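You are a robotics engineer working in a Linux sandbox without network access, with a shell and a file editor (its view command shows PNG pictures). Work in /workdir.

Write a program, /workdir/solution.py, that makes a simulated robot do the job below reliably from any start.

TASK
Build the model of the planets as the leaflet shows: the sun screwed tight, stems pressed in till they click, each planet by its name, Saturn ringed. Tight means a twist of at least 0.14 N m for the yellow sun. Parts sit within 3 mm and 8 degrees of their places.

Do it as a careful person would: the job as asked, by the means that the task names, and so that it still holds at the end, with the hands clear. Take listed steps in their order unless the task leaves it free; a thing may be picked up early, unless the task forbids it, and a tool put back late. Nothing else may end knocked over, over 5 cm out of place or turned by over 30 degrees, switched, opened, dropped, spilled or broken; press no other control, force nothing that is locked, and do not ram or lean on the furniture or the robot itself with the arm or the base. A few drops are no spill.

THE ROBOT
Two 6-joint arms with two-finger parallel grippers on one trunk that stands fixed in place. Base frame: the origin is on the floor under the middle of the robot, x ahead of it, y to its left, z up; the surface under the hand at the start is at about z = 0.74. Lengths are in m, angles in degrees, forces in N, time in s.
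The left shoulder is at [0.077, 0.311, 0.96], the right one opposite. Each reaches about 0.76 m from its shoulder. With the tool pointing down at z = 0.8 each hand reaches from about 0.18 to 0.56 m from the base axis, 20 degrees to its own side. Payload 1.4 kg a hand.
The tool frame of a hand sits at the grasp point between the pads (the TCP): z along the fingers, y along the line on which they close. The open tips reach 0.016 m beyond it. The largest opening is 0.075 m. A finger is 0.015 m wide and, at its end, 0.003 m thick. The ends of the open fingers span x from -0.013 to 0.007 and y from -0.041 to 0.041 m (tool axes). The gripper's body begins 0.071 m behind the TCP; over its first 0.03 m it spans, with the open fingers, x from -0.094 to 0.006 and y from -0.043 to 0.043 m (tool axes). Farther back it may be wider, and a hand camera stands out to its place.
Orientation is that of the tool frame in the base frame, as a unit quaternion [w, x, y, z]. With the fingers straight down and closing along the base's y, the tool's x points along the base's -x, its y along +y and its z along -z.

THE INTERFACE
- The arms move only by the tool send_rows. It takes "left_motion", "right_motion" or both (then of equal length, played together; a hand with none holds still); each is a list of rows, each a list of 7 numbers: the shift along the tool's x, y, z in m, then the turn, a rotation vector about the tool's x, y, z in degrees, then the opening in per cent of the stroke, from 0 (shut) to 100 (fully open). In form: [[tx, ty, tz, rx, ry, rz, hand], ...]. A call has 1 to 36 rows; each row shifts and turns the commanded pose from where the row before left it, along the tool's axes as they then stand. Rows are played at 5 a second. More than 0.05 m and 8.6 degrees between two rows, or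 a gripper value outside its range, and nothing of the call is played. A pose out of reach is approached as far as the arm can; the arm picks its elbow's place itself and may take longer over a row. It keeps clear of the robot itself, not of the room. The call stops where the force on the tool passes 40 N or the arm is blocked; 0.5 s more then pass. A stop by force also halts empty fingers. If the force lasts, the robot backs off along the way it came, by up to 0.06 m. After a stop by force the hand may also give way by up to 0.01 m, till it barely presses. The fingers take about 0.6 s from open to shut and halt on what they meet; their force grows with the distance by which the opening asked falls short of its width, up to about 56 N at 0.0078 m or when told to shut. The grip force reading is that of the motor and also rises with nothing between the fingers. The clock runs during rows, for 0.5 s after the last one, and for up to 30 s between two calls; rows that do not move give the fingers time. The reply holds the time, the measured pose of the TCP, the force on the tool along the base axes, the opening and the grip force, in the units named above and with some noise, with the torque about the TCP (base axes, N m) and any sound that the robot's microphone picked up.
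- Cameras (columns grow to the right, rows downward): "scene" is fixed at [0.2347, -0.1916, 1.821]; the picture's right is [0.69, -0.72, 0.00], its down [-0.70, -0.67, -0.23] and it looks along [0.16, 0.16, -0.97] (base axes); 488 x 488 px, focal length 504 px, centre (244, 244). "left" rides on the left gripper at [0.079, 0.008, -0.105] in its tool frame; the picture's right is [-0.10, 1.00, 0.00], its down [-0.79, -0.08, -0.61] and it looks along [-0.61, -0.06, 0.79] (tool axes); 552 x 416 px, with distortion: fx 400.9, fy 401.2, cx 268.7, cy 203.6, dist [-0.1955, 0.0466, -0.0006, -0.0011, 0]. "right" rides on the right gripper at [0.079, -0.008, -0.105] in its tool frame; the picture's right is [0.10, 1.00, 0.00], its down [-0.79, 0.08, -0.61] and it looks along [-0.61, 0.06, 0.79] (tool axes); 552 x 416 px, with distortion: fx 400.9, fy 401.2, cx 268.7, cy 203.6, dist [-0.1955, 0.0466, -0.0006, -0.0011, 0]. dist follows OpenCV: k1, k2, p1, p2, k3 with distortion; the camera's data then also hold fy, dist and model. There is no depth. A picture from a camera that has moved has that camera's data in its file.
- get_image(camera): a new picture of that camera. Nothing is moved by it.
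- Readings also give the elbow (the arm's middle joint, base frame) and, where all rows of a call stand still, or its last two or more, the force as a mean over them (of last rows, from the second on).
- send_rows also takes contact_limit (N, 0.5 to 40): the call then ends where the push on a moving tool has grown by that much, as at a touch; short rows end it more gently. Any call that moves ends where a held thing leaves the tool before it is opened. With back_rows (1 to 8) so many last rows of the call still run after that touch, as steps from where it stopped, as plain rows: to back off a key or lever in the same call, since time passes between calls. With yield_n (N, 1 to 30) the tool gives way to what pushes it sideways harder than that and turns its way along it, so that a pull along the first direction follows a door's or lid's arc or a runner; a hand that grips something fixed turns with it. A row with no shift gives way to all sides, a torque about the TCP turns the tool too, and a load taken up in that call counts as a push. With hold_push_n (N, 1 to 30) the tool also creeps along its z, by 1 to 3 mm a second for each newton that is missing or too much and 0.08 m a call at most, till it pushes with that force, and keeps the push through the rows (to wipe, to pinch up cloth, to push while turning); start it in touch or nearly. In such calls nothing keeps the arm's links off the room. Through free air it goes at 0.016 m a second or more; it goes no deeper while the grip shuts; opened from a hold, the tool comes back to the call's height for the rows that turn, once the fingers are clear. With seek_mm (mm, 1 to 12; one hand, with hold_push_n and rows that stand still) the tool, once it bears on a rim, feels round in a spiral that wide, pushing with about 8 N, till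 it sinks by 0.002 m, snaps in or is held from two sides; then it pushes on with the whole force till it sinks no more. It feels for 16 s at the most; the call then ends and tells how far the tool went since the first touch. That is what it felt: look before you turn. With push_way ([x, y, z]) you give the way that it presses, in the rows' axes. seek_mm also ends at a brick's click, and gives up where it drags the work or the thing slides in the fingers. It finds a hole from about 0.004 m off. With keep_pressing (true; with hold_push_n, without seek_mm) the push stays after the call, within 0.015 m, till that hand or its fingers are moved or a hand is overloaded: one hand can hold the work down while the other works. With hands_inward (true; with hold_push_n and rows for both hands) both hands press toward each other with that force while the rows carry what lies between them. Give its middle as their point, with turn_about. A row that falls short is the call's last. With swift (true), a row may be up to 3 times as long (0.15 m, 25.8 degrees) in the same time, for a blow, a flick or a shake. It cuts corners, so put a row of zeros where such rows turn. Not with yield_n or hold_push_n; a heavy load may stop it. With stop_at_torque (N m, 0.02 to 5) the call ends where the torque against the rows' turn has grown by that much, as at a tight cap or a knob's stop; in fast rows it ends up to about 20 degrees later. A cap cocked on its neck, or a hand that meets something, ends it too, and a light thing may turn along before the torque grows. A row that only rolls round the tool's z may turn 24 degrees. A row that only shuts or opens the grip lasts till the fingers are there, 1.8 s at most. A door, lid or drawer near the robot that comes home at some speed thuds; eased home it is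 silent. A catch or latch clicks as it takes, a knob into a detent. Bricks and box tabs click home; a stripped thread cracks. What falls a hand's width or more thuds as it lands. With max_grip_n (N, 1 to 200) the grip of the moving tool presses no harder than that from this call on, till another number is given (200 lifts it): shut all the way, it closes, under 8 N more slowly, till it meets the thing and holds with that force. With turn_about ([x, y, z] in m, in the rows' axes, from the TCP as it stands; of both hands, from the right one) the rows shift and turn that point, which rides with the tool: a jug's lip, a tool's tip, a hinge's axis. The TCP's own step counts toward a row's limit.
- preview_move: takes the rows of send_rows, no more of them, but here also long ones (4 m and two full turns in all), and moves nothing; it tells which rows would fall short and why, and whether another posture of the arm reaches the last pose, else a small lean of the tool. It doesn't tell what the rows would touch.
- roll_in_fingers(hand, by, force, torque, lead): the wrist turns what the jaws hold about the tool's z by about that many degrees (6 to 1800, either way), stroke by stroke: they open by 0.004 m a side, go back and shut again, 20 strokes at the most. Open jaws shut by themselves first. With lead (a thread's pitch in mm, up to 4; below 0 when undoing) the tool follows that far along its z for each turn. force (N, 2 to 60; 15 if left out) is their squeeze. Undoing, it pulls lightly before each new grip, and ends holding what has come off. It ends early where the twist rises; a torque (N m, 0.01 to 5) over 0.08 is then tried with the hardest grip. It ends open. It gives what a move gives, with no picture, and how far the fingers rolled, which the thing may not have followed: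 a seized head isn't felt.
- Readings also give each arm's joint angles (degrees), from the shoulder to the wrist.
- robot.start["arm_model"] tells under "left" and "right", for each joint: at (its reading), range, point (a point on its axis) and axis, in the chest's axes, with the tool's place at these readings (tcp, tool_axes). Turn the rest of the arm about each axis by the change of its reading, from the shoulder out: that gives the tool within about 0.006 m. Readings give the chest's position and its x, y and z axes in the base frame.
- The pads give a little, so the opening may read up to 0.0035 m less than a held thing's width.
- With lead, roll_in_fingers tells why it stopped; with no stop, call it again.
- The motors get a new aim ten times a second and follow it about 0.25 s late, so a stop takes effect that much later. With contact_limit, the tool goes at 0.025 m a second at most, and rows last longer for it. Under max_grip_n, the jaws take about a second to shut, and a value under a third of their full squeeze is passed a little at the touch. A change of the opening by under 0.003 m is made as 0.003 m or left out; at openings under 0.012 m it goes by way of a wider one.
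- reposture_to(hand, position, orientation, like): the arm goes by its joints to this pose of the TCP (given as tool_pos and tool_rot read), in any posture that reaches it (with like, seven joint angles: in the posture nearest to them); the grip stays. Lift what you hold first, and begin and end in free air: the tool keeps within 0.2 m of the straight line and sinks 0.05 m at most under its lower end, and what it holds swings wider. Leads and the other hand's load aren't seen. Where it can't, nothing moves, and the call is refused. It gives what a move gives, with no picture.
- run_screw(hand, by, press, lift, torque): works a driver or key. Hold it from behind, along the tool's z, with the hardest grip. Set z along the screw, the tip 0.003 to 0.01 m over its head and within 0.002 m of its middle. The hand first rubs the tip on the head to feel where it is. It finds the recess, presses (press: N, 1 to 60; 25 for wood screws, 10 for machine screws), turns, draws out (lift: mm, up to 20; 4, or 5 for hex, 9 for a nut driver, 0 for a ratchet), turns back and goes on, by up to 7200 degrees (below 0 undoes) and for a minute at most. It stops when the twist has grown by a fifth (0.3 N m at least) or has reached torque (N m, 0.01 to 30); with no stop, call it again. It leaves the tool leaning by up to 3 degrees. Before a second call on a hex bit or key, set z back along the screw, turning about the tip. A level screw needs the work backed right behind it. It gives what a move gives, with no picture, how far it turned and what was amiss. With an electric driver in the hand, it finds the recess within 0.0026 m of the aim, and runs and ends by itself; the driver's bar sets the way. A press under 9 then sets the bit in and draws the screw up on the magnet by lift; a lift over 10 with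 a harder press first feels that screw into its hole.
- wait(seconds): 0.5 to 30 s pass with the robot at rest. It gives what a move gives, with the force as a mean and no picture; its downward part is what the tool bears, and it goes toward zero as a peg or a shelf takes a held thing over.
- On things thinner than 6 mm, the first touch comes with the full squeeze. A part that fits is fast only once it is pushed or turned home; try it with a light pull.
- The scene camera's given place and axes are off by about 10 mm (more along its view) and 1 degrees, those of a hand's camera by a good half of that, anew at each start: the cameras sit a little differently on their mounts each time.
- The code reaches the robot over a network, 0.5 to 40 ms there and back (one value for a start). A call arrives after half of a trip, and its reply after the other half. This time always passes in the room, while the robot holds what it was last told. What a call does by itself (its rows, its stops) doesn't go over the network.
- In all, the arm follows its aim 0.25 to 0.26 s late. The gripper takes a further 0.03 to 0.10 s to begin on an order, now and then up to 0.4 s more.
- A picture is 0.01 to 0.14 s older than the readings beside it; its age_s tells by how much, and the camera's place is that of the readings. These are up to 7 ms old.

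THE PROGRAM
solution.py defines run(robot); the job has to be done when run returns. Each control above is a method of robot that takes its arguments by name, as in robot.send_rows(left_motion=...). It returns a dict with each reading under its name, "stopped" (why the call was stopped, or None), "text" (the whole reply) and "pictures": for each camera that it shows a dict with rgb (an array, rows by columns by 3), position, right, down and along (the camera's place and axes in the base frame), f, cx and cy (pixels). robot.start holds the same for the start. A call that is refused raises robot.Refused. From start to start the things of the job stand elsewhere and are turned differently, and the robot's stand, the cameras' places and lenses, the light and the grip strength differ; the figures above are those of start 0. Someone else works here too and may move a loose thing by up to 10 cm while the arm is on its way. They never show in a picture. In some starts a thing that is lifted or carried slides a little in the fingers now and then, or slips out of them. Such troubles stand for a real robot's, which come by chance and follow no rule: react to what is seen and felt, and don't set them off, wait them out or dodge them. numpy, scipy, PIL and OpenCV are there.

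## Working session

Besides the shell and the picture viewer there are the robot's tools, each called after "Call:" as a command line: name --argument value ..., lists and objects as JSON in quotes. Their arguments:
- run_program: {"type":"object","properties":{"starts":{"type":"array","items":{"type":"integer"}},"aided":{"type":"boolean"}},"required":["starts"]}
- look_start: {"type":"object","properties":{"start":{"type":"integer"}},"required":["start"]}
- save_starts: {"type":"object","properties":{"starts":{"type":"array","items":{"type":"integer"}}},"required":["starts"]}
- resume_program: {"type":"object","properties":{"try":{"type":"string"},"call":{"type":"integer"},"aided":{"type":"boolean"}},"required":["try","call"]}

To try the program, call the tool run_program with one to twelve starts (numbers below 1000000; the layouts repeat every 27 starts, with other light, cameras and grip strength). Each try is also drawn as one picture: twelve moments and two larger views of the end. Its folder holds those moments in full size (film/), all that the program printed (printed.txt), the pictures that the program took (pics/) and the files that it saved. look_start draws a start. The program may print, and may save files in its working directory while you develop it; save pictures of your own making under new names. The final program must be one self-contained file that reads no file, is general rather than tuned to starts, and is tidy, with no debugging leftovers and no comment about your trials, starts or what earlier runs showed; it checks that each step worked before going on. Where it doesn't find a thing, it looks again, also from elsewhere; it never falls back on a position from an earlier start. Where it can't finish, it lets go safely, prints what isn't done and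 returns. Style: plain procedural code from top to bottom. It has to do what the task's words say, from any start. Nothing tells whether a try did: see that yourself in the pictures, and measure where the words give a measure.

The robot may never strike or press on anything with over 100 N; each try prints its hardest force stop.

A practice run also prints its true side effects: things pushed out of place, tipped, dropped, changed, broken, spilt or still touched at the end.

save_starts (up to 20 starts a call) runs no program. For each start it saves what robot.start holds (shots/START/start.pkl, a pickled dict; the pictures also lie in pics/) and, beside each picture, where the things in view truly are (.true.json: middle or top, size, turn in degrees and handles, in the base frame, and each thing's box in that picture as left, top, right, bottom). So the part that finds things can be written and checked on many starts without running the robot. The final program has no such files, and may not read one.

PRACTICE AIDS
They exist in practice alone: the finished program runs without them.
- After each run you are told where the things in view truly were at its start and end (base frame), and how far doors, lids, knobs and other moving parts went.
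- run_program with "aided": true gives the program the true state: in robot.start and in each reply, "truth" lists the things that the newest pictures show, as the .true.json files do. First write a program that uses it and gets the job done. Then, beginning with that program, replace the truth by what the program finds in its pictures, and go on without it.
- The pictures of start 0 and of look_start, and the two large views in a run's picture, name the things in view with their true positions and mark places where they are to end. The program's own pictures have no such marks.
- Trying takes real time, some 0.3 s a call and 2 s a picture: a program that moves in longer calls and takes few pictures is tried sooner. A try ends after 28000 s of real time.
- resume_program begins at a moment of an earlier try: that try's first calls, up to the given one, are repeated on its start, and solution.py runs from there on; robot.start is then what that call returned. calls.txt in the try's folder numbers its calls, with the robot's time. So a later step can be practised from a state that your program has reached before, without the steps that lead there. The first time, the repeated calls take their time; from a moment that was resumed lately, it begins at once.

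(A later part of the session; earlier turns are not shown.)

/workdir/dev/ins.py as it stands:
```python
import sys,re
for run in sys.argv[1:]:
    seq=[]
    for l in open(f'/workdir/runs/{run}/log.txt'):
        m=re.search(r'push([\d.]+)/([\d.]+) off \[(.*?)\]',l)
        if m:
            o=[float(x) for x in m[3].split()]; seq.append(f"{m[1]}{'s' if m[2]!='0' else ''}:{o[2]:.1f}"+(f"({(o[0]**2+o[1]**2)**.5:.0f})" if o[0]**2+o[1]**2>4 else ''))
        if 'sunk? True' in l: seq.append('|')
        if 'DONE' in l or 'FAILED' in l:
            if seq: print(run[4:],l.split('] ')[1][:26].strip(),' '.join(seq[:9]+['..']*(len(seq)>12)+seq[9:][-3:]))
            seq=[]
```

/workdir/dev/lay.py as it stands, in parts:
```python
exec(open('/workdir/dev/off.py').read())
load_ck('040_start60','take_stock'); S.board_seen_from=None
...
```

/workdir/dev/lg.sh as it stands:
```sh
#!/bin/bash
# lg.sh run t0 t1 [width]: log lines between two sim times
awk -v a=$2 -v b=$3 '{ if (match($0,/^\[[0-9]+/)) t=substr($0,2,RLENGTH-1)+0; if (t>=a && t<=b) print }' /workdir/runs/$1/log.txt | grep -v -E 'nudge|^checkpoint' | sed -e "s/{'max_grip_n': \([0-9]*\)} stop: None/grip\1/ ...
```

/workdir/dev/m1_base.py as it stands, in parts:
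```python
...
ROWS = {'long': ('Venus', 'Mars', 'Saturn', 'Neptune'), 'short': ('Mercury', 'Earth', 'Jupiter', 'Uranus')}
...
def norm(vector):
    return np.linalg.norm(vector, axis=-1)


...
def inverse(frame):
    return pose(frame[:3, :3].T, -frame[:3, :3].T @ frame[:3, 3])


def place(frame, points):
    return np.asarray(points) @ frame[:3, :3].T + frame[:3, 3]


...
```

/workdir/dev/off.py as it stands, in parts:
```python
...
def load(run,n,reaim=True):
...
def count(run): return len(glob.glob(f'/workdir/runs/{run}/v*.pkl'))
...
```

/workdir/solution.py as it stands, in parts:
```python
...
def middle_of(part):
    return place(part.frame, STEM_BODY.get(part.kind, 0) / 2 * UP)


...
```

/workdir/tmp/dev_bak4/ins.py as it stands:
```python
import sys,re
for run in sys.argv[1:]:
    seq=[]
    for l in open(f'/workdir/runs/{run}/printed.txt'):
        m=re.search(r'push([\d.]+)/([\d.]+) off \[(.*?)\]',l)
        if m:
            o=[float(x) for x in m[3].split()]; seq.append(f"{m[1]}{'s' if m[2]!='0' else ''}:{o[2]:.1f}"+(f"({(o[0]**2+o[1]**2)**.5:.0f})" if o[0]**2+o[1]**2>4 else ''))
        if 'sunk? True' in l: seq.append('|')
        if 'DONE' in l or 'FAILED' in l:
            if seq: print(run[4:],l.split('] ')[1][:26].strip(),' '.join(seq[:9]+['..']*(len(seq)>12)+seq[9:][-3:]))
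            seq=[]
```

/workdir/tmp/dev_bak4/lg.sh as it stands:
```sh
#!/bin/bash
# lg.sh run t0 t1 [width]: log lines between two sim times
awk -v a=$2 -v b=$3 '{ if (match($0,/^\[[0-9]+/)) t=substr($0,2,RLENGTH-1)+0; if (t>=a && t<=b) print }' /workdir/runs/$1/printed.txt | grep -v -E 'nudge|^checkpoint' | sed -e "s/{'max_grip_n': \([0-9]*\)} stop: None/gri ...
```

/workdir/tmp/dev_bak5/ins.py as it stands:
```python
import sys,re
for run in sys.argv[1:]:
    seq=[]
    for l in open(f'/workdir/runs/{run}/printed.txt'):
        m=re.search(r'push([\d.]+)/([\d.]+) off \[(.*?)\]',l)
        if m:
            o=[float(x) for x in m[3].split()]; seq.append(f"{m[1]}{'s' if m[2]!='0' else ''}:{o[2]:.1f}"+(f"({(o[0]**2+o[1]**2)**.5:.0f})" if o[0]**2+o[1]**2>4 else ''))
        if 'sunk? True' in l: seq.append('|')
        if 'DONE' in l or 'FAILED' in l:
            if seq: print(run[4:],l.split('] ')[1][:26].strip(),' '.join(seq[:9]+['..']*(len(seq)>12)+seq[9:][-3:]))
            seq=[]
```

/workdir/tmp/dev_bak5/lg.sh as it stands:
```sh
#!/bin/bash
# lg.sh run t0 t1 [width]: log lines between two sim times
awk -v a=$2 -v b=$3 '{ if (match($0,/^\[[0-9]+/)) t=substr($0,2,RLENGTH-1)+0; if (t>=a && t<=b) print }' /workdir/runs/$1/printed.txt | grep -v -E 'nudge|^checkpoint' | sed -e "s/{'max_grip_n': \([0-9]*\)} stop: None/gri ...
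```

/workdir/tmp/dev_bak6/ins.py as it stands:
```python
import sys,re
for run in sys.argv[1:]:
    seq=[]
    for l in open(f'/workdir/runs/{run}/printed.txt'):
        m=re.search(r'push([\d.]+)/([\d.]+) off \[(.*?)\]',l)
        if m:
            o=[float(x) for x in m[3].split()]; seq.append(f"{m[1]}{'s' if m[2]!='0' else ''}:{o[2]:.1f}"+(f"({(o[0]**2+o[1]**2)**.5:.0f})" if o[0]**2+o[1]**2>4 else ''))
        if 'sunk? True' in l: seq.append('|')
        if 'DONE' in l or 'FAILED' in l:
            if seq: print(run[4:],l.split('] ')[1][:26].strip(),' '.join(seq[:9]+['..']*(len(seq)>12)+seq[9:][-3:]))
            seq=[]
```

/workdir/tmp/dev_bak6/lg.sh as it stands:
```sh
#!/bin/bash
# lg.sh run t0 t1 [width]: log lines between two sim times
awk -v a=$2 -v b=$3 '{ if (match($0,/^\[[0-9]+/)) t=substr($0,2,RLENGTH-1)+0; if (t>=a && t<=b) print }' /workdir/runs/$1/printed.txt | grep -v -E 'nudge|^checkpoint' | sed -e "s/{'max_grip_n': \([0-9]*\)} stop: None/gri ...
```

View /workdir/runs/043_start124/film.png

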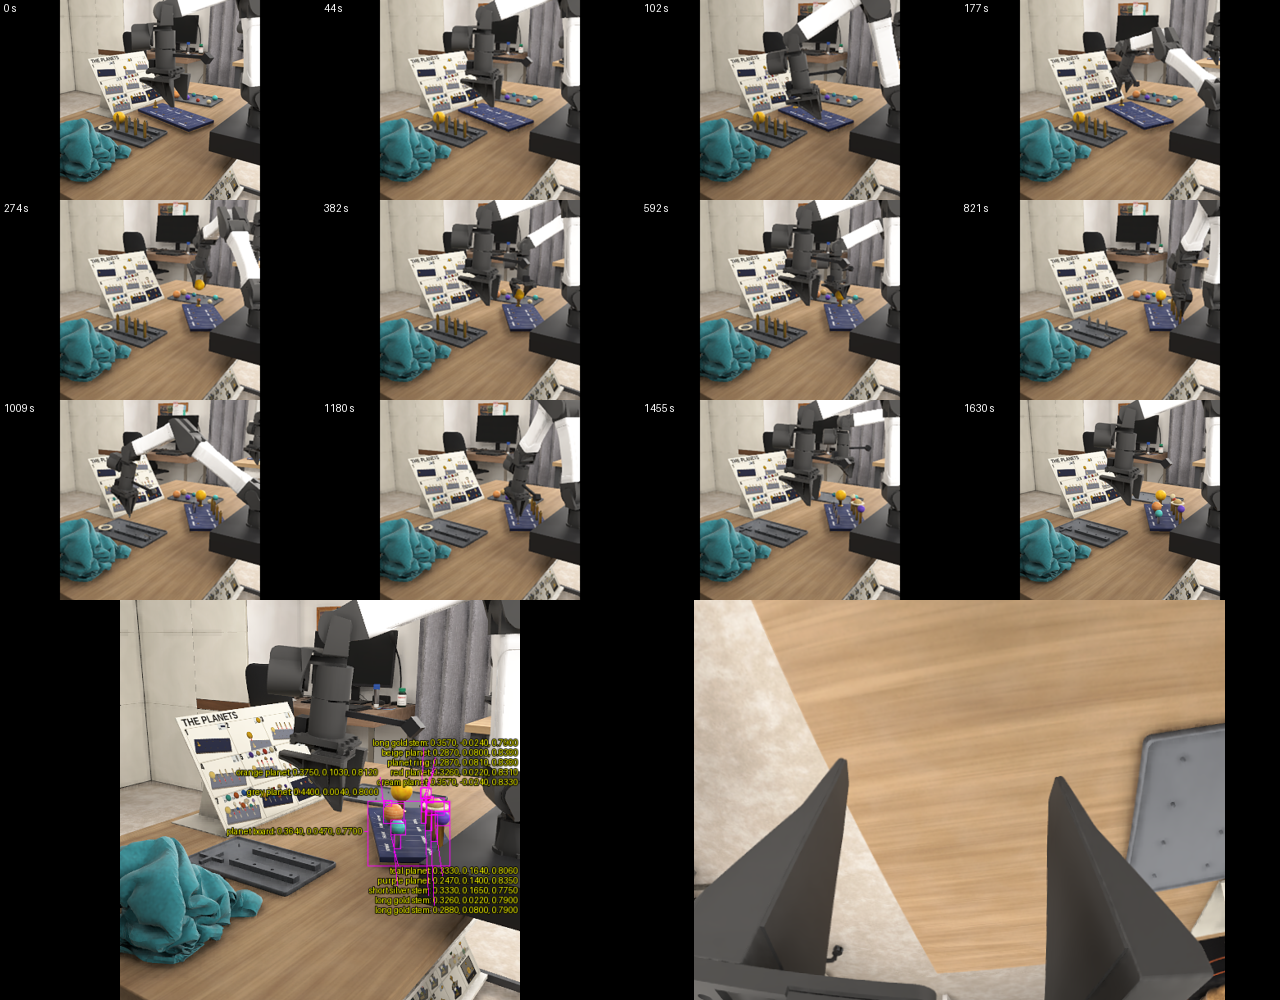

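```bash
cd /workdir; python3 dev/ins.py 043_start113 043_start118 043_start120 043_start124 043_start128 043_start134 | grep -v -E "planet|ring" | cut -c1-150 | sed 's/DONE set_stem_//; s/^start//'
```

```text
113 DONE screw_sun 356 s, wall 4:-1.6(3) 5s:-4.5(5) | 5:-5.2
113 Venus 56 s, 4:-2.0 5s:-6.9 4:-10.0 | 4:-9.8 5:-10.1 8:-10.6 11:-10.7 14:-11.5 17:-12.6
113 FAILED the stem for Mars d 4:-1.7(2) 5s:-8.7(5) 4:-0.4 5s:-6.1(3) 4:-8.2(3) | 4:-7.0 5:-7.2 8:-7.7 .. 17:-9.5(4) 20:-10.0(4) 23:-11.7(7)
113 FAILED the stem for Mars d 4:-8.4 | 5:-10.0 4:-1.8(3) 5s:-2.0(7) 4:-4.7 4:-7.6 | 4:-9.0 .. 20:-13.9(2) 23:-14.7(3) 26:-16.1(6)
113 Mars 343 s, 4:-7.2 | 5:-11.7 4:-6.9 4:-10.6 | 4:-10.5 5:-10.7 8:-11.1 11:-11.9 14:-13.0
113 Saturn 49 s, 4:-7.5 | 4:-10.9 5:-11.3 8:-12.0 11:-12.6 14:-14.0
113 Neptune 52 s 4:-9.7(3) | 4:-8.4 5:-8.9 8:-10.0 11:-10.7 14:-11.9
113 Mercury 57 s 4:-2.1 5s:-5.8 4:-8.2 | 4:-11.0 5:-11.4 8:-11.6 11:-11.9 14:-12.2 17:-13.2
113 Earth 55 s, 4:-1.6(3) 5s:-6.1 4:-9.0 | 4:-11.3 5:-11.7 8:-11.8 11:-13.0
113 Jupiter 48 s 4:-5.9 4:-10.0 | 4:-10.2 5:-10.4 8:-11.0 11:-11.5 14:-12.7
113 FAILED the short part did 4:-2.6 5s:-9.8(9) 4:-1.3 5s:-9.9(10) 4:-2.5 5s:-10.0(10) 4:-1.8 5s:-2.6 4:-1.0(3) .. 5s:-9.4(9) 4:-0.4(5) 5s:-0.3(5
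113 FAILED the short part is n 4:-5.4 4:-9.4(2) | 5:-10.4
118 DONE screw_sun 348 s, wall 4:-4.2(3) | 5:-4.1
118 Venus 51 s, 4:-7.1(3) 4:-10.3(3) | 4:-9.0 5:-9.4 8:-9.8 11:-10.1 14:-11.4
118 Mars 44 s, w 4:-7.0 4:-10.8 | 4:-11.0 5:-11.1 8:-11.8 11:-12.1 14:-13.9
118 FAILED the long part did n 4:-2.7(2) 5s:-8.5(4) 4:-2.4 5s:-6.9(7) 4:-7.9(5) 4:-3.6(4) 4:-3.8(4) 5s:-2.7 4:-1.8 .. 4:-6.5(12) 4:-7.5(12) 5s:-9
118 Saturn 409 s 4:-2.0(3) 5s:-1.6(10) 4:-2.4 5s:-8.6(3) | 4:-8.3 5:-8.9 8:-9.3 11:-10.0 14:-10.7(3) 17:-12.3
118 Neptune 114 4:-6.1(3) 4:-10.0(4) | 5:-10.4(3) 4:-9.5(3) | 4:-8.9 5:-9.2 8:-10.0 11:-11.4
118 Mercury 51 s 4:-7.1 4:-9.8 | 4:-9.5 5:-9.7 8:-10.3 11:-11.3 14:-11.6 17:-12.9(3)
118 Earth 72 s, 4:-2.5(3) 5s:-1.3(9) 4:-3.3 4:-8.6 | 4:-10.5 5:-10.9 8:-11.5 11:-12.1 14:-12.8 17:-14.4
118 Jupiter 50 s 4:-7.5 4:-11.1 | 4:-10.5 5:-10.7 8:-11.4 11:-12.3 14:-13.8
118 FAILED the short part did 4:-2.8 5s:-9.9(8) 4:-1.8(2) 5s:-9.8(9) 4:-3.3 4:-5.6(3) 5s:-9.7(9) 4:-1.0(3) 5s:-1.8(2) .. 5s:-0.6(4) 4:-0.7(5) 5s:
118 FAILED the short part is n 4:-1.3(3) 5s:-0.3(2) 4:-4.2 4:-7.2 | 5:-9.5
118 Uranus 888 s 4:-4.0 4:-7.2 | 5:-10.5(4) 4:-8.5 | 4:-9.4 5:-9.7 8:-10.5 11:-11.4 14:-12.4 17:-13.8(2)
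120 FAILED the right arm did n 4:-5.7(2) | 5:-5.8
120 Venus 55 s, 4:-10.4 | 4:-10.4 5:-10.5 8:-11.4 11:-11.9 14:-12.6(3) 17:-14.1(3)
120 FAILED the long part did n 4:1.3 5s:-12.7(14) 4:-8.6(8) 5s:-15.5(13) 4:-9.2(9) 5s:-13.2(10) 4:-4.7(8) 4:-14.1(19) 5s:-10.8(14) .. 4:-6.7(12) 
120 FAILED the long part is no 4:-8.8(9) 5s:-14.8(16) 4:-7.4(10) 5s:-11.8(15) 4:-9.7(8) 5s:-14.7(14) 4:-7.1(13) 5s:-11.1(15) 4:-8.6(10) .. 4:-8.4
120 Mars 730 s, 4:-10.8(3) | 4:-11.5 5:-11.7 8:-11.9 11:-12.7(3) 14:-13.3(3) 17:-14.3
120 Saturn 50 s, 4:-6.8 4:-10.8 | 4:-10.7 5:-10.9 8:-11.2 11:-11.5 14:-12.7(2)
124 DONE screw_sun 374 s, wall 4:-5.5 | 5:-5.3
124 Venus 51 s, 4:-8.7 | 4:-9.9 5:-10.0 8:-10.7 11:-11.4(3) 14:-12.7(2)
124 Mars 55 s, w 4:-1.1 5s:-8.9 | 4:-10.0 5:-10.3 8:-10.9 11:-11.1 14:-12.4
124 Saturn 50 s, 4:-2.5 5s:-7.7(2) | 4:-10.4 5:-10.9 8:-11.4 11:-11.8 14:-12.9
124 Neptune 57 s 4:-3.2 4:-5.7 5s:-6.2 4:-9.0 | 4:-9.4 5:-9.5 8:-10.0 11:-10.1 14:-11.0
124 Mercury 46 s 4:-10.1 | 4:-9.8 5:-10.0 8:-10.6 11:-11.3 14:-13.0
124 Earth 112 s, 4:2.3 5s:1.8(7) 4:1.3 5s:1.7(14) 4:2.3 5s:1.6(8) 4:-6.8(3) 4:-6.9(2) | .. 11:-8.4(3) 14:-8.9(4) 17:-10.2(3)
124 Jupiter 47 s 4:-5.1 4:-8.9 | 4:-9.4 5:-9.8 8:-10.3 11:-10.5 14:-12.0
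124 Uranus 157 s 4:-6.0 4:-9.8(2) | 5:-10.1 4:-3.8(2) 4:-7.5(3) | 4:-8.1 5:-8.2 8:-8.6 11:-9.1 14:-10.2(3)
128 DONE screw_sun 366 s, wall 4:-4.1(2) | 5:-4.1
128 Venus 60 s, 4:-3.0 5s:-10.1 | 4:-9.8 5:-10.2 8:-10.5 11:-11.0 14:-12.2
128 Mars 49 s, w 4:-9.5 | 4:-10.4 5:-10.8 8:-11.2 11:-11.6 14:-12.9
128 Saturn 46 s, 4:-9.0(4) | 4:-8.4 5:-8.8 8:-9.6 11:-10.1 14:-11.1
128 Neptune 47 s 4:-10.3 | 4:-11.1 5:-11.4 8:-12.1 11:-12.5 14:-13.9
128 Mercury 79 s 4:-0.8(3) 5s:-0.1(5) 4:-4.4 4:-8.9 | 4:-8.9 5:-9.0 8:-9.7 11:-10.4 14:-12.0(2)
128 Earth 51 s, 4:-9.3 | 4:-8.8 5:-9.1 8:-9.8 11:-10.7 14:-11.9
128 Jupiter 52 s 4:-9.7 | 4:-10.3 5:-10.5 8:-11.3 11:-12.0 14:-12.5 17:-13.9
128 Uranus 156 s 4:-5.4 4:-9.1 | 5:-10.6 4:-9.5 | 4:-9.7 5:-9.6 8:-10.8 11:-11.8 14:-12.5 17:-14.0(2)
134 DONE screw_sun 356 s, wall 4:-5.4 | 5:-5.8
134 Venus 52 s, 4:-7.1(2) 4:-9.7 | 4:-9.9 5:-10.2 8:-10.5 11:-11.0 14:-12.0
134 Mars 49 s, w 4:-3.9 4:-8.3 | 4:-10.2 5:-10.6 8:-11.4 11:-11.7 14:-12.5
134 Saturn 58 s, 4:-3.5 4:-6.1 5s:-6.3 4:-8.9 | 4:-10.6 5:-10.7 8:-11.1 11:-11.4 14:-11.6 17:-12.5
134 Neptune 56 s 4:-4.1 4:-5.7 5s:-6.2(2) 4:-8.8 | 4:-9.8 5:-10.0 8:-10.5 11:-10.7 14:-11.7
134 Mercury 48 s 4:-7.4 4:-10.4 | 4:-9.9 5:-10.1 8:-10.5 11:-10.8 14:-11.2 17:-12.7
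134 Earth 45 s, 4:-4.7 4:-10.0 | 4:-9.7 5:-9.9 8:-10.1 11:-10.6 14:-11.8
134 Jupiter 42 s 4:-6.0 4:-9.9 | 4:-9.9 5:-10.1 8:-10.7 11:-11.6
134 Uranus 160 s 4:-5.4 4:-8.6(2) | 5:-10.5 4:-2.9 5s:-7.1 4:-9.2 | 4:-9.8 .. 11:-10.7 14:-10.8 17:-11.9
```

```bash
cd /workdir; dev/lg.sh 043_start118 772 850 165 | head -48
```

```text
[777 c528] travel l [508.8 495.2 864.6] head24 tilt15 room35
[777 c529] v122 long/racked ok q0.78 s1.00 at[514.4 498.2 757.3] d[-1.4 0.2 0.3] lean0.7 intool[ 20.5  4. 107.6]
[780 c533] v123 long/racked ok q0.75 s1.00 at[513.1 499.1 757.7] d[ 0.8 1.4 -0.7] lean0.6 intool[17.  2.5 75.6]
[785 c538] l grip200 F [-2.2, -1.7, 0.0] gap 0.0167 tool [509.2 497.5 816.2] tilt15.1 cmd-read [ 0.8 -0.5 2.7]
[787 c540] l grip200 F [2.2, 0.7, 0.0] gap 0.0105 tool [508.7 497. 814.7] tilt15.0 cmd-read [ 0.7 -0.8 3.2]
[789 c542] TOOK long left tilt15 room42
[789 c543] v124 long/held q0.77/0.82 s0.55 d[ 0.1 -0.4 -0.9] lean1.2 intool[10.2 -0.4 55.3] gap0.0105
[794 c544] travel l [317.4 159.5 951.1] head-29 tilt0 room20
[794 c545] v125 long/held q0.81/0.81 s0.56 d[-0.2 0.2 0.4] lean15.4 intool[10. -0.2 55.7] gap0.0105
[797 c547] travel l [375.8 128.2 864.4] head-29 tilt15 room54
[797 c548] v126 long/held q0.82/0.85 s0.56 d[-0. -0.1 0. ] lean0.4 intool[ 9.9 -0.3 55.7] gap0.0105
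[797 c548] v126 hole/placed ok q0.98 s1.00 at[381.2 126.5 762.4] d[0. 0. 0.1] lean0.0 intool[17.7 1. 98.3]
[799 c550] v127 long/held q0.82/0.85 s0.55 d[-0.  0.  0.1] lean0.4 intool[ 9.9 -0.3 55.8] gap0.0105
[799 c550] v127 hole/placed ok q0.98 s1.00 at[381.2 126.3 762.4] d[0. 0. 0.1] lean0.0 intool[19.  0.6 90.9]
[800 c552] v128 long/held q0.82/0.82 s0.55 d[-0.1 0.  0.1] lean0.2 intool[ 9.8 -0.3 55.9] gap0.0105
[800 c552] v128 hole/placed ok q0.98 s1.00 at[381.2 126.9 762.6] d[-0.  0.  0.2] lean0.0 intool[20.2 -0.4 75.9]
[802 c556] v129 long/held q0.82/0.82 s0.55 d[ 0. 0. -0.] lean0.2 intool[ 9.8 -0.2 55.9] gap0.0105
[802 c556] v129 hole/placed ok q0.97 s0.69 at[381. 126.7 762.7] d[-0.2 -0.  0. ] lean0.0 intool[15.3 -1.1 71.3]
[805 c560] v130 long/held q0.82/0.82 s0.57 d[ 0.1 0. -0. ] lean0.4 intool[ 9.9 -0.2 55.9] gap0.0105
[805 c560] v130 hole/placed ok q1.00 s0.62 at[380.3 125.9 762.8] d[-0.1 -0.  0. ] lean0.0 intool[14.4 -1.1 67.4]
[808 c563] push4/0 off [-1.3 1.6 -2.7] lean0.1 F [-2.5, 0.4, 2.7] T [-0.03, -0.02, 0.02]
[808 c564] v131 long/held q0.81/0.82 s0.56 d[0. 0.1 0. ] lean0.1 intool[ 9.9 -0.2 55.9] gap0.0105
[808 c564] v131 hole/placed FAIL q0.00 s0.19 at[379.8 126.3 762.5] d[0. 0. 0.] lean0.0 intool[10.7 -0.9 63.5]
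[808 c564] sunk? False [-0.8 1.3 -2.4] est [379.1 127.7 800. ] true ('long gold stem', [0.39, 0.126, 0.8], 1)
[817 c566] push5/3 off [-3.8 2.2 -8.5] lean0.7 F [2.2, -1.6, 0.4] T [-0.03, -0.06, 0.01]
[817 c567] v132 long/held q0.41/0.76 s0.56 d[-3.  0.2 -3.8] lean6.9 intool[ 7.  0.1 52.1] gap0.0105
[817 c567] v132 hole/placed FAIL q0.00 s0.00 at[379.7 126.1 762.7] d[0. 0. 0.] lean0.0 intool[ 6.1 -0.4 58.1]
[817 c567] sunk? False [-0.8 0.9 -4.3] est [374.9 129.7 798.1] true ('long gold stem', [0.389, 0.125, 0.794], 6)
[819 c569] v133 long/held q0.79/0.79 s0.53 d[-0.8 -0.1 1.5] lean6.7 intool[ 6.1 0. 53.6] gap0.0105
[819 c569] v133 hole/placed ok q0.97 s0.81 at[380.7 126.4 763.4] d[-0.1 0.  0.1] lean0.0 intool[11.3 -0.3 70.9]
[821 c573] v134 long/held q0.73/0.73 s0.53 d[-0.3 -0.  0.5] lean6.8 intool[ 5.8 -0. 54.1] gap0.0105
[821 c573] v134 hole/placed ok q0.97 s0.60 at[380.2 125.6 763. ] d[-0.1 -0.  0. ] lean0.0 intool[ 9.5 -0.3 68.5]
[823 c577] v135 long/held q0.71/0.73 s0.53 d[-0.5 -0.1 1.2] lean6.5 intool[ 5.3 -0.1 55.3] gap0.0105
[823 c577] v135 hole/placed ok q0.92 s0.54 at[380. 125.5 763.5] d[-0.1 -0. -0. ] lean0.0 intool[ 7.5 -0.3 65.9]
[826 c579] push4/0 off [-1.  0.9 -2.4] lean6.5 F [0.4, -0.4, 1.3] T [-0.01, -0.06, -0.02]
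[826 c580] v136 long/held q0.74/0.76 s0.53 d[-0.2 -0.  0.4] lean6.4 intool[ 5.1 -0.2 55.6] gap0.0105
[826 c580] v136 hole/placed FAIL q0.00 s0.21 at[379.6 126.1 762.7] d[0. 0. 0.] lean0.0 intool[ 5.7 -0.1 63.7]
[826 c580] sunk? False [-0.4 0.2 -2. ] est [375.4 128.5 800.5] true ('long gold stem', [0.388, 0.126, 0.799], 7)
[834 c582] push5/3 off [-6.6 3.2 -6.9] lean5.0 F [0.0, 0.0, -0.6] T [-0.01, -0.04, -0.03]
[835 c583] push4/0 off [-4.9 2. -7.9] lean6.7 F [4.3, -1.6, 3.8] T [0.16, 0.14, -0.04]
[835 c584] v137 long/held q0.32!/0.84 s0.53 d[-3.4 0.5 -5.1] lean15.3 intool[ 1.7 0.3 50.6] gap0.0105
[835 c584] v137 hole/placed FAIL q0.00 s0.00 at[379.4 125.6 762.8] d[0. 0. 0.] lean0.0 intool[-0.6 -0.1 59.3]
[835 c584] sunk? False [-1.5 1.3 -1.9] est [368.6 132. 799.5] true ('long gold stem', [0.385, 0.127, 0.794], 14)
[838 c586] v138 long/held q0.77/0.80 s0.48 d[-0.3 0.  0.5] lean15.2 intool[ 1.5 0.3 51.1] gap0.0105
[838 c586] v138 hole/placed ok q0.96 s1.00 at[380. 125.2 763. ] d[-0.1 -0.  0.1] lean0.0 intool[ 9. -0.1 74. ]
[840 c590] v139 long/held q0.82/0.81 s0.50 d[-0.1 -0.1 0.5] lean15.0 intool[ 1.3 0.3 51.6] gap0.0105
[840 c590] v139 hole/placed ok q0.95 s0.92 at[380.1 125.3 763.2] d[-0.1 0.  0.1] lean0.0 intool[ 5.5 0.5 70.9]
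[842 c594] v140 long/held q0.75/0.77 s0.49 d[-0.2 -0.  0.4] lean15.2 intool[ 1.1 0.2 52. ] gap0.0105
```

```bash
cd /workdir; dev/lg.sh 043_start120 798 832 165 | grep -v "hole/placed ok" | head -22; echo; dev/lg.sh 043_start124 895 990 165 | grep -E "travel|push|sunk" | head -24
```

```text
[799 c517] l grip200 F [0.0, -0.4, 0.1] gap 0.0106 tool [456.6 398.6 824.4] tilt14.8 cmd-read [0.4 0. 4.3]
[802 c519] TOOK long left tilt15 room54
[802 c520] v112 long/held q0.60/0.59 s0.58 d[ 1.3 0.2 -1.4] lean1.8 intool[10.3 0.2 55.6] gap0.0106
[807 c521] travel l [290.9 41.8 951.5] head-48 tilt0 room15
[807 c522] v113 long/held q0.40/0.75 s0.58 d[-1.9 1.1 6.7] lean15.2 intool[ 8.4 1.3 62.3] gap0.0106
[810 c524] travel l [336.7 -9.2 864. ] head-48 tilt13 room43
[810 c525] v114 long/held q0.68/0.84 s0.64 d[-2.1 -0. -1.6] lean1.2 intool[ 6.3 1.3 60.6] gap0.0106
[812 c527] v115 long/held q0.83/0.83 s0.66 d[-1. -0.1 2.4] lean0.8 intool[ 5.3 1.2 63.1] gap0.0106
[813 c529] v116 long/held q0.90/0.88 s0.67 d[-0.3 -0.  1.1] lean1.0 intool[ 5.  1.2 64.1] gap0.0106
[816 c533] v117 long/held q0.83/0.85 s0.62 d[-0.1 -0.  0.2] lean0.7 intool[ 4.8 1.1 64.3] gap0.0103
[818 c537] v118 long/held q0.89/0.89 s0.62 d[-0.1 0.  0.3] lean0.9 intool[ 4.8 1.2 64.7] gap0.0103
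[820 c541] v119 long/held q0.84/0.85 s0.62 d[-0.1 0.  0.2] lean0.8 intool[ 4.7 1.2 64.9] gap0.0103
[822 c543] push4/0 off [ 0.4 -0.3 1.3] lean0.9 F [-2.2, 2.5, 3.6] T [-0.04, -0.07, -0.01]
[822 c544] v120 long/held q0.85/0.82 s0.62 d[-0.1 -0.1 0.4] lean1.1 intool[ 4.5 1.1 65.3] gap0.0103
[822 c544] sunk? False [ 0.7 -0.9 1.4] est [338. -12.2 802.7] true ('long gold stem', [0.348, -0.014, 0.8], 2)
[832 c546] push5/3 off [ -8.8 11.3 -12.7] lean4.3 F [-1.8, 0.7, 0.1] T [-0.04, -0.03, -0.02]
[832 c547] v121 long/held q0.16!/0.22! s0.63 d[0. 0. 0.] lean4.3 intool[ 4.5 1.1 65.3] gap0.0106
[832 c547] v121 hole/placed FAIL q0.00 s0.00 at[337.2 -10.2 762.6] d[0. 0. 0.] lean0.0 intool[-9.4 0.8 63.5]
[832 c547] sunk? False [ -9.1 10.9 -14. ] est [329.8 -1.7 788.5] true ('long gold stem', [0.354, -0.019, 0.792], 39)

[900 c646] travel l [351.3 93.8 925. ] head-35 tilt0 room20
[903 c649] travel l [405.1 55.6 834.9] head-35 tilt12 room47
[915 c669] push4/0 off [ 0.7 -0.6 2.3] lean0.1 F [-1.6, 1.8, 3.9] T [0.01, -0.01, 0.01]
[915 c670] sunk? False [ 1. -0.8 2.4] est [410.  53.6 789.2] true ('short silver stem', [0.415, 0.045, 0.785], 2)
[924 c672] push5/3 off [ 4.4 -5.2 1.8] lean0.9 F [-0.1, -0.6, 4.3] T [-0.04, 0.0, -0.04]
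[924 c673] sunk? False [ 5. -5.  2.3] est [413.4 49.5 788.6] true ('short silver stem', [0.419, 0.041, 0.785], 0)
[936 c690] push4/0 off [ 0.2 -1.5 1.3] lean0.1 F [-2.7, 1.7, 2.7] T [-0.05, -0.1, 0.0]
[936 c691] sunk? False [ 1.3 -1.3 1.9] est [410.  53.1 788.8] true ('short silver stem', [0.415, 0.045, 0.785], 1)
[945 c693] push5/3 off [11.2 -7.6 1.7] lean2.0 F [1.2, 0.2, 3.4] T [-0.14, -0.05, 0.0]
[945 c694] sunk? False [11.6 -8.  1.8] est [419.2 47.3 788.6] true ('short silver stem', [0.425, 0.038, 0.785], 3)
[959 c714] push4/0 off [ 1.2 -1.5 2.3] lean2.7 F [-1.4, 1.1, 3.1] T [0.03, -0.04, -0.02]
[959 c715] sunk? False [ 2. -1.5 2. ] est [409.3 53.2 789.1] true ('short silver stem', [0.415, 0.045, 0.785], 1)
[968 c717] push5/3 off [ 5.2 -5.5 1.6] lean3.3 F [0.6, -0.7, 5.3] T [-0.1, -0.03, -0.02]
[968 c718] sunk? False [ 4.7 -5.7 2.2] est [412.5 49.6 788.8] true ('short silver stem', [0.417, 0.041, 0.785], 2)
[977 c731] push4/0 off [-2.2 1.5 -6.8] lean2.0 F [-4.0, 3.0, 0.9] T [-0.09, -0.03, -0.01]
[978 c732] push4/0 off [-1.9 1.6 -6.9] lean2.0 F [0.4, -0.8, 2.8] T [-0.03, 0.0, 0.02]
[978 c733] sunk? True [-1.5 1.5 -6.7] est [406.8 57. 780.6] true ('short silver stem', [0.411, 0.048, 0.776], 1)
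[979 c734] push4/0 off [-1.5 1.5 -6.7] lean1.9 F [0.3, -0.8, 4.0] T [-0.01, 0.02, -0.01]
[980 c735] push5/0 off [-1.5 1.5 -7. ] lean2.1 F [2.4, -1.7, 5.4] T [0.03, 0.02, 0.07]
[982 c736] push8/0 off [-2.2 1.7 -7.6] lean2.1 F [0.8, -1.7, 7.4] T [-0.01, 0.06, 0.02]
[983 c737] push11/0 off [-2.6 1.4 -8.4] lean2.1 F [1.6, -2.4, 10.2] T [-0.03, 0.02, -0.02]
[984 c738] push14/0 off [-3.4 1.5 -8.9] lean1.9 F [-0.6, 1.2, 12.2] T [-0.02, -0.03, -0.02]
[985 c739] push17/0 off [ -3.  1.4 -10.2] lean2.0 F [1.8, -1.6, 15.3] T [-0.03, 0.1, 0.04]
```

```bash
cd /workdir; cat > dev/slip.py <<'E'
exec(open('/workdir/dev/off.py').read())
for r in sys.argv[1:]:
    seq=[]; 
    def flush():
        if len(seq)>3:
            a=np.array([s[2] for s in seq[:5]]); e=np.array([s[3] for s in seq[:5]])
            if np.ptp(a,axis=0).max()>3.2 or np.ptp(e,axis=0).max()>1.5 or np.ptp(e-a,axis=0).max()>3:
                print(r[9:],seq[0][0],seq[0][1],'true',' '.join(str((x-a[0]).round().astype(int)).replace(' ',',').replace(',,',',') for x in a[1:]),'est',' '.join(str((x-e[0]).round().astype(int)).replace(' ',',').replace(',,',',') for x in e[1:]),[s[4] for s in seq[:5]])
        seq.clear()
    for n in range(1,count(r)+1):
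        d=pickle.load(open(f'/workdir/runs/{r}/v{n:03d}.pkl','rb')); p=d['extra']['held'][d['hand']]
        if p is None: flush(); continue
        m=place(inverse(p.carrier),middle_of(p)); w=place(d['tool'],m)
        T=[t for t in d['truth'] if 'centre' in t and ('stem' in t['name'])==(p.kind in ROWS) and ('ring' in t['name'])==(p.kind=='ring')]
        if not T: continue
        t=min(T,key=lambda t:norm(np.array(t['centre'])-w))
        if norm(np.array(t['centre'])-w)<.03: seq.append((n,p.kind,1e3*(np.array(t['centre'])-place(d['tool'],seq[0][5] if seq else m)),1e3*d['tool'][:3,:3]@(m-(seq[0][5] if seq else m)),t['tilt'],m))
    flush()
E
python3 dev/slip.py 043_start113 043_start118 043_start120 043_start124 043_start128 043_start134; dev/lg.sh 043_start124 880 915 165 | grep -v hole
```

```text
113 77 long true [-2,1,3] [-3,1,2] [-4,0,2] [-3,0,2] est [,0,0,-1] [,1,0,-1] [,1,0,-1] [,1,0,-1] [0, 14, 0, 0, 0]
113 89 long true [-3,3,3] [-5,1,2] [-4,2,1] [-4,3,2] est [1,0,0] [1,0,0] [1,0,0] [1,0,0] [0, 14, 1, 0, 1]
113 111 long true [-2,0,1] [-3,1,1] [-4,0,2] [-4,0,1] est [0,0,0] [,1,-1,0] [,1,-1,0] [,1,-1,0] [1, 15, 0, 1, 1]
113 156 long true [-4,1,3] [-4,-1,1] [-5,0,1] [-4,-1,1] est [0,0,0] [1,0,0] [1,0,0] [1,0,0] [0, 14, 0, 0, 0]
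113 166 long true [-4,2,2] [-6,2,1] [-5,3,1] [-4,4,0] est [0,0,0] [,1,0,-1] [,1,0,-1] [,1,-1,-1] [1, 15, 1, 1, 1]
113 188 short true [-2,3,2] [-3,2,1] [-3,2,1] [-2,3,1] est [0,0,0] [0,0,0] [0,0,0] [0,0,0] [0, 9, 1, 1, 1]
113 200 short true [-2,3,3] [-2,3,2] [-1,4,0] [-2,3,0] est [0,0,1] [0,0,0] [0,0,1] [0,0,1] [0, 9, 0, 0, 1]
118 103 long true [-2,3,1] [-4,3,1] [-3,3,0] [-3,4,0] est [0,0,1] [0,0,1] [0,0,0] [0,0,1] [0, 14, 1, 1, 1]
118 114 long true [-2,6,2] [-4,5,2] [-3,5,1] [-3,5,1] est [0,0,1] [0,0,1] [0,0,1] [0,0,1] [1, 13, 1, 1, 1]
118 124 long true [-1,6,3] [-1,4,2] [-1,5,2] [-2,5,2] est [0,0,1] [0,0,1] [0,0,1] [0,0,1] [1, 15, 0, 0, 1]
118 247 long true [-3,4,2] [-3,3,3] [-3,2,2] [-3,1,2] est [0,0,0] [,1,0,-1] [,1,-1,-1] [,1,-1,-1] [1, 14, 1, 0, 0]
118 258 short true [-3,4,0] [-2,6,-1] [-2,5,-2] [-3,6,-2] est [0,0,1] [0,1,1] [0,1,1] [0,1,1] [1, 14, 0, 0, 0]
118 269 short true [-3,4,1] [-4,4,1] [-4,4,0] [-4,4,1] est [0,0,0] [0,0,0] [0,0,0] [0,0,0] [0, 15, 1, 1, 1]
118 285 short true [-1,5,2] [-3,5,1] [-2,4,1] [-2,4,1] est [0,0,0] [0,0,0] [0,0,0] [0,0,0] [1, 15, 1, 1, 1]
118 477 short true [-5,1,1] [-5,0,1] [-5,0,1] [-5,1,1] est [0,0,1] [0,0,1] [0,0,1] [1,0,1] [0, 14, 1, 1, 0]
118 488 Venus true [3,4,1] [3,3,1] [2,2,1] [3,3,1] est [,0,0,-1] [,0,1,-1] [,1,1,-1] [,1,1,-2] [1, 14, 1, 0, 0]
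118 499 Mars true [5,3,1] [3,1,2] [5,0,1] [5,1,1] est [0,0,1] [-1,0,1] [-1,0,1] [-1,0,1] [4, 14, 3, 3, 3]
118 510 Saturn true [5,4,1] [6,5,1] [5,5,2] [5,5,3] est [,0,0,-2] [,1,1,-1] [,1,1,-1] [,1,1,-1] [1, 29, 2, 2, 2]
118 522 Neptune true [5,3,3] [4,1,1] [3,0,1] [4,0,1] est [,0,0,-1] [,0,0,-1] [,0,1,-1] [,0,1,-1] [1, 34, 1, 0, 0]
118 536 ring true [5,7,7] [5,5,7] [6,5,7] [5,5,6] est [-1,0,-1] [,0,0,-1] [-1,0,-1] [-1,0,-1] [2, 19, 1, 0, 1]
120 101 long true [-3,3,2] [-2,3,1] [-3,3,0] [-3,3,1] est [,0,-1,0] [,0,-1,0] [,0,-1,0] [,0,-1,0] [1, 15, 1, 1, 1]
120 112 long true [-4,-4,-1] [-4,-6,1] [-4,-6,0] [-4,-6,0] est [-1,1,2] [,2,-1,-5] [,2,-1,-3] [,3,-3,-5] [1, 15, 2, 3, 2]
120 298 long true [,0,1,-2] [,0,-1,-3] [,0,0,-3] [,1,0,-2] est [0,0,1] [,1,-1,-2] [,1,-1,-2] [,1,-1,-2] [1, 13, 2, 0, 1]
124 78 long true [-9,4,1] [-9,3,0] [-9,4,1] [-9,3,0] est [,0,-1,1] [0,0,1] [0,0,1] [0,0,1] [0, 14, 1, 0, 0]
124 89 long true [-7,5,2] [-8,5,1] [-8,5,2] [-8,5,1] est [,0,-1,1] [0,0,1] [,0,-1,1] [,0,-1,1] [1, 14, 1, 1, 0]
124 100 long true [-5,7,2] [-6,6,2] [-6,7,2] [-5,7,2] est [0,0,0] [0,0,0] [0,0,0] [0,0,0] [1, 14, 0, 1, 1]
124 123 short true [-7,4,2] [-10,,2,,1] [-10,,3,,1] [-10,,1,,1] est [0,0,1] [0,0,1] [0,0,1] [0,0,1] [1, 15, 1, 1, 0]
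124 134 short true [-7,1,0] [-7,0,1] [-7,-1,1] [-7,-1,0] est [0,0,1] [,1,-1,0] [,2,-1,-1] [,2,-1,-1] [0, 14, 3, 3, 2]
124 164 short true [-2,5,2] [-4,5,2] [-3,5,2] [-3,5,2] est [0,0,2] [0,0,2] [0,0,2] [0,0,2] [0, 14, 1, 1, 0]
124 195 short true [-3,4,2] [-2,2,2] [-3,1,1] [-3,1,1] est [,0,0,-2] [,1,-1,-2] [,1,-1,-2] [,1,-1,-2] [1, 14, 1, 1, 1]
124 205 Venus true [5,5,0] [5,2,1] [6,2,0] [5,2,0] est [0,0,0] [0,0,0] [0,0,0] [0,1,0] [2, 14, 1, 0, 0]
124 216 Mars true [6,6,3] [5,4,1] [5,4,1] [5,3,2] est [0,0,1] [0,0,0] [-1,0,1] [-1,0,1] [5, 15, 3, 3, 3]
124 228 Saturn true [9,9,3] [10,6,4] [9,7,4] [11,6,4] est [0,0,1] [0,0,1] [0,0,1] [0,0,1] [1, 35, 2, 2, 2]
124 240 Neptune true [,7,10,4] [8,8,3] [7,8,3] [8,8,3] est [,0,0,-1] [,0,1,-1] [,0,1,-1] [,0,1,-1] [1, 15, 1, 1, 1]
124 253 ring true [-3,9,3] [-4,7,3] [-4,7,3] [-4,7,3] est [0,0,0] [0,0,0] [0,0,0] [0,0,0] [1, 24, 1, 0, 0]
124 265 Mercury true [9,2,0] [8,0,0] [,8,0,-1] [,8,-1,0] est [0,0,0] [0,0,0] [0,0,0] [0,0,0] [2, 15, 1, 0, 0]
124 277 Earth true [9,5,1] [7,3,2] [8,2,1] [7,3,1] est [0,0,1] [0,0,1] [0,0,1] [0,0,0] [2, 15, 1, 1, 1]
124 289 Jupiter true [,9,10,4] [9,6,3] [9,6,3] [10,6,3] est [,0,0,-1] [,0,0,-1] [,0,0,-1] [,0,1,-1] [4, 29, 4, 4, 4]
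124 301 Uranus true [,8,5,-2] [10,1,-3] [,8,1,-4] [,8,2,-3] est [0,0,0] [0,0,0] [0,0,0] [0,0,0] [1, 25, 1, 0, 0]
128 84 long true [1,0,1] [-1,0,1] [0,1,1] [-1,-1,1] est [,0,-1,1] [,0,-1,2] [,0,-1,2] [,1,-1,2] [0, 13, 2, 0, 1]
128 96 long true [0,3,1] [1,3,0] [1,3,0] [1,4,1] est [,0,-1,0] [0,0,1] [0,0,1] [0,0,1] [1, 15, 1, 1, 1]
128 107 long true [0,0,1] [,0,-1,1] [,0,-2,1] [,0,-2,2] est [,0,0,-2] [,1,-1,-2] [,1,-1,-2] [,1,-1,-2] [1, 14, 1, 1, 1]
128 130 short true [-1,3,1] [-1,4,0] [,1,5,-1] [,1,5,-1] est [0,0,1] [0,0,1] [0,0,1] [0,0,1] [0, 15, 1, 1, 1]
128 188 short true [-1,2,2] [-3,2,1] [-3,2,1] [-3,1,1] est [0,0,0] [0,0,0] [0,0,0] [0,0,0] [1, 14, 1, 1, 0]
128 223 Saturn true [5,0,3] [3,0,5] [,4,-1,4] [3,0,4] est [0,0,2] [-1,0,2] [-1,0,2] [0,0,1] [1, 34, 2, 3, 2]
128 235 Neptune true [3,2,2] [1,0,0] [,2,-1,0] [,2,-1,1] est [0,0,2] [0,0,2] [0,1,1] [0,1,1] [1, 20, 1, 0, 0]
128 251 ring true [2,2,3] [1,1,3] [2,0,3] [1,1,3] est [0,0,0] [0,0,0] [,0,-1,0] [,0,-1,0] [1, 29, 0, 0, 0]
128 262 Mercury true [3,0,4] [2,1,4] [3,0,4] [3,0,4] est [,1,1,-4] [,1,1,-4] [,2,2,-4] [,2,2,-4] [0, 14, 1, 1, 1]
128 275 Earth true [4,1,4] [2,1,4] [2,2,4] [2,2,4] est [0,0,0] [0,0,0] [0,0,0] [,0,1,-1] [1, 14, 1, 1, 1]
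128 287 Jupiter true [,5,-1,3] [3,1,4] [3,0,3] [3,0,3] est [0,0,1] [-1,0,1] [-1,0,1] [-1,0,1] [0, 24, 1, 1, 1]
128 298 Uranus true [2,0,1] [3,1,3] [1,2,2] [0,0,0] est [0,0,1] [0,0,1] [0,0,1] [0,0,1] [2, 16, 15, 11, 2]
134 51 sun true [4,3,2] [3,3,1] [3,3,2] [4,4,1] est [0,0,1] [-1,0,1] [0,0,1] [0,0,1] [1, 29, 1, 1, 1]
134 87 long true [4,4,2] [3,4,2] [2,4,2] [3,4,2] est [,0,-1,0] [,0,-1,0] [,0,-1,1] [0,0,1] [1, 14, 1, 1, 1]
134 98 long true [5,1,3] [5,2,2] [5,1,2] [5,1,2] est [0,0,1] [0,0,1] [0,0,1] [0,0,1] [1, 14, 1, 1, 1]
134 110 long true [4,3,2] [5,5,3] [4,4,2] [4,4,2] est [,0,-1,1] [,0,-1,1] [0,0,1] [0,0,1] [1, 19, 1, 1, 1]
134 122 short true [2,4,2] [0,3,1] [0,3,2] [1,4,1] est [0,0,0] [0,0,1] [-1,0,1] [-1,0,1] [1, 14, 1, 1, 1]
134 133 short true [3,3,2] [2,3,2] [3,4,2] [2,3,1] est [0,0,0] [0,0,0] [0,0,0] [0,0,0] [1, 15, 0, 1, 1]
134 144 short true [5,2,2] [3,2,2] [4,2,1] [4,2,2] est [0,0,1] [0,0,1] [0,0,1] [0,0,1] [1, 14, 1, 1, 0]
134 188 Venus true [,2,-1,2] [,0,-1,2] [,0,-1,2] [,0,-1,2] est [,0,0,-1] [,0,0,-1] [,0,0,-1] [,0,0,-1] [1, 14, 0, 0, 0]
134 200 Mars true [,2,-1,3] [,1,-2,2] [,2,-3,3] [,2,-3,3] est [0,0,0] [-1,0,0] [-1,-1,0] [-1,-1,1] [1, 15, 1, 1, 1]
134 217 Saturn true [,2,-1,5] [,1,-2,6] [,0,-1,6] [,0,-1,5] est [0,0,0] [0,0,0] [0,0,0] [0,1,0] [1, 34, 1, 1, 1]
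134 228 Neptune true [2,0,3] [,2,-2,2] [,3,-2,3] [,2,-2,2] est [,0,0,-1] [,0,0,-1] [,0,1,-1] [,0,1,-1] [1, 19, 2, 2, 2]
134 240 ring true [3,0,3] [,4,-1,3] [5,1,3] [5,0,3] est [-1,0,-1] [,0,0,-1] [,0,0,-1] [,0,0,-1] [1, 34, 1, 1, 0]
134 252 Mercury true [,4,-2,2] [,1,-2,2] [,1,-2,1] [,1,-2,2] est [0,0,0] [0,0,0] [0,0,0] [0,1,0] [1, 15, 1, 1, 0]
134 265 Earth true [,3,-3,4] [,0,-5,2] [,1,-5,1] [,0,-4,2] est [0,0,0] [-2,-2,2] [-3,-3,4] [-4,-4,4] [7, 18, 5, 5, 6]
134 277 Jupiter true [,5,-1,5] [,3,-3,5] [,2,-4,4] [,2,-3,4] est [1,0,1] [0,0,1] [0,0,1] [0,0,1] [5, 34, 4, 5, 6]
[884 c631] travel l [512.1 337.6 834.8] head5 tilt15 room47
[884 c632] v132 short/racked ok q0.39 s1.00 at[516.1 337.7 759.3] d[ 0.6 -0.4 -2.2] lean0.4 intool[15.4 1.3 73.5]
[886 c634] v133 short/racked ok q0.60 s0.40 at[511.2 340.5 763.3] d[ 3.5 3.1 -5.1] lean2.2 intool[11.9 2.2 42.8]
[889 c637] l grip200 F [-0.2, -0.2, 0.8] gap 0.0166 tool [505.2 340.5 788.8] tilt14.6 cmd-read [ 0.1 -0.9 0.6]
[893 c642] l grip200 F [0.4, -0.3, -0.9] gap 0.0106 tool [505.3 340.1 791.1] tilt15.1 cmd-read [ 3.2 -1.4 6. ]
[896 c644] TOOK short left tilt15 room54
[896 c645] v134 short/held q0.74/0.73 s0.53 d[-0.8 -0. -0.8] lean3.1 intool[ 0.8 -0. 27.5] gap0.0106
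[900 c646] travel l [351.3 93.8 925. ] head-35 tilt0 room20
[900 c647] v135 short/held q0.63/0.71 s0.54 d[-0.9 0.1 1.4] lean11.6 intool[-0.1 0.1 28.9] gap0.0106
[903 c649] travel l [405.1 55.6 834.9] head-35 tilt12 room47
[903 c650] v136 short/held q0.61/0.67 s0.53 d[-0.3 -0.  0.4] lean0.5 intool[-0.3 0. 29.3] gap0.0106
[904 c652] v137 short/held q0.69/0.73 s0.54 d[-0.2 0.  0.3] lean0.5 intool[-0.5 0. 29.6] gap0.0106
[906 c654] v138 short/held q0.69/0.73 s0.54 d[-0.  0.  0.1] lean0.2 intool[-0.5 0.1 29.7] gap0.0106
[908 c658] v139 short/held q0.71/0.71 s0.54 d[-0.1 -0.  0.1] lean0.4 intool[-0.6 0. 29.7] gap0.0106
[910 c662] v140 short/held q0.71/0.58 s0.59 d[-0.1 0.  0.2] lean0.2 intool[-0.8 0.1 29.9] gap0.0106
[912 c666] v141 short/held q0.73/0.71 s0.54 d[-0.1 -0.  0.1] lean0.3 intool[-0.8 0. 30. ] gap0.0106
[915 c669] push4/0 off [ 0.7 -0.6 2.3] lean0.1 F [-1.6, 1.8, 3.9] T [0.01, -0.01, 0.01]
[915 c670] v142 short/held q0.73/0.71 s0.53 d[-0. -0. 0.] lean0.1 intool[-0.9 0. 30. ] gap0.0106
[915 c670] sunk? False [ 1. -0.8 2.4] est [410.  53.6 789.2] true ('short silver stem', [0.415, 0.045, 0.785], 2)
```

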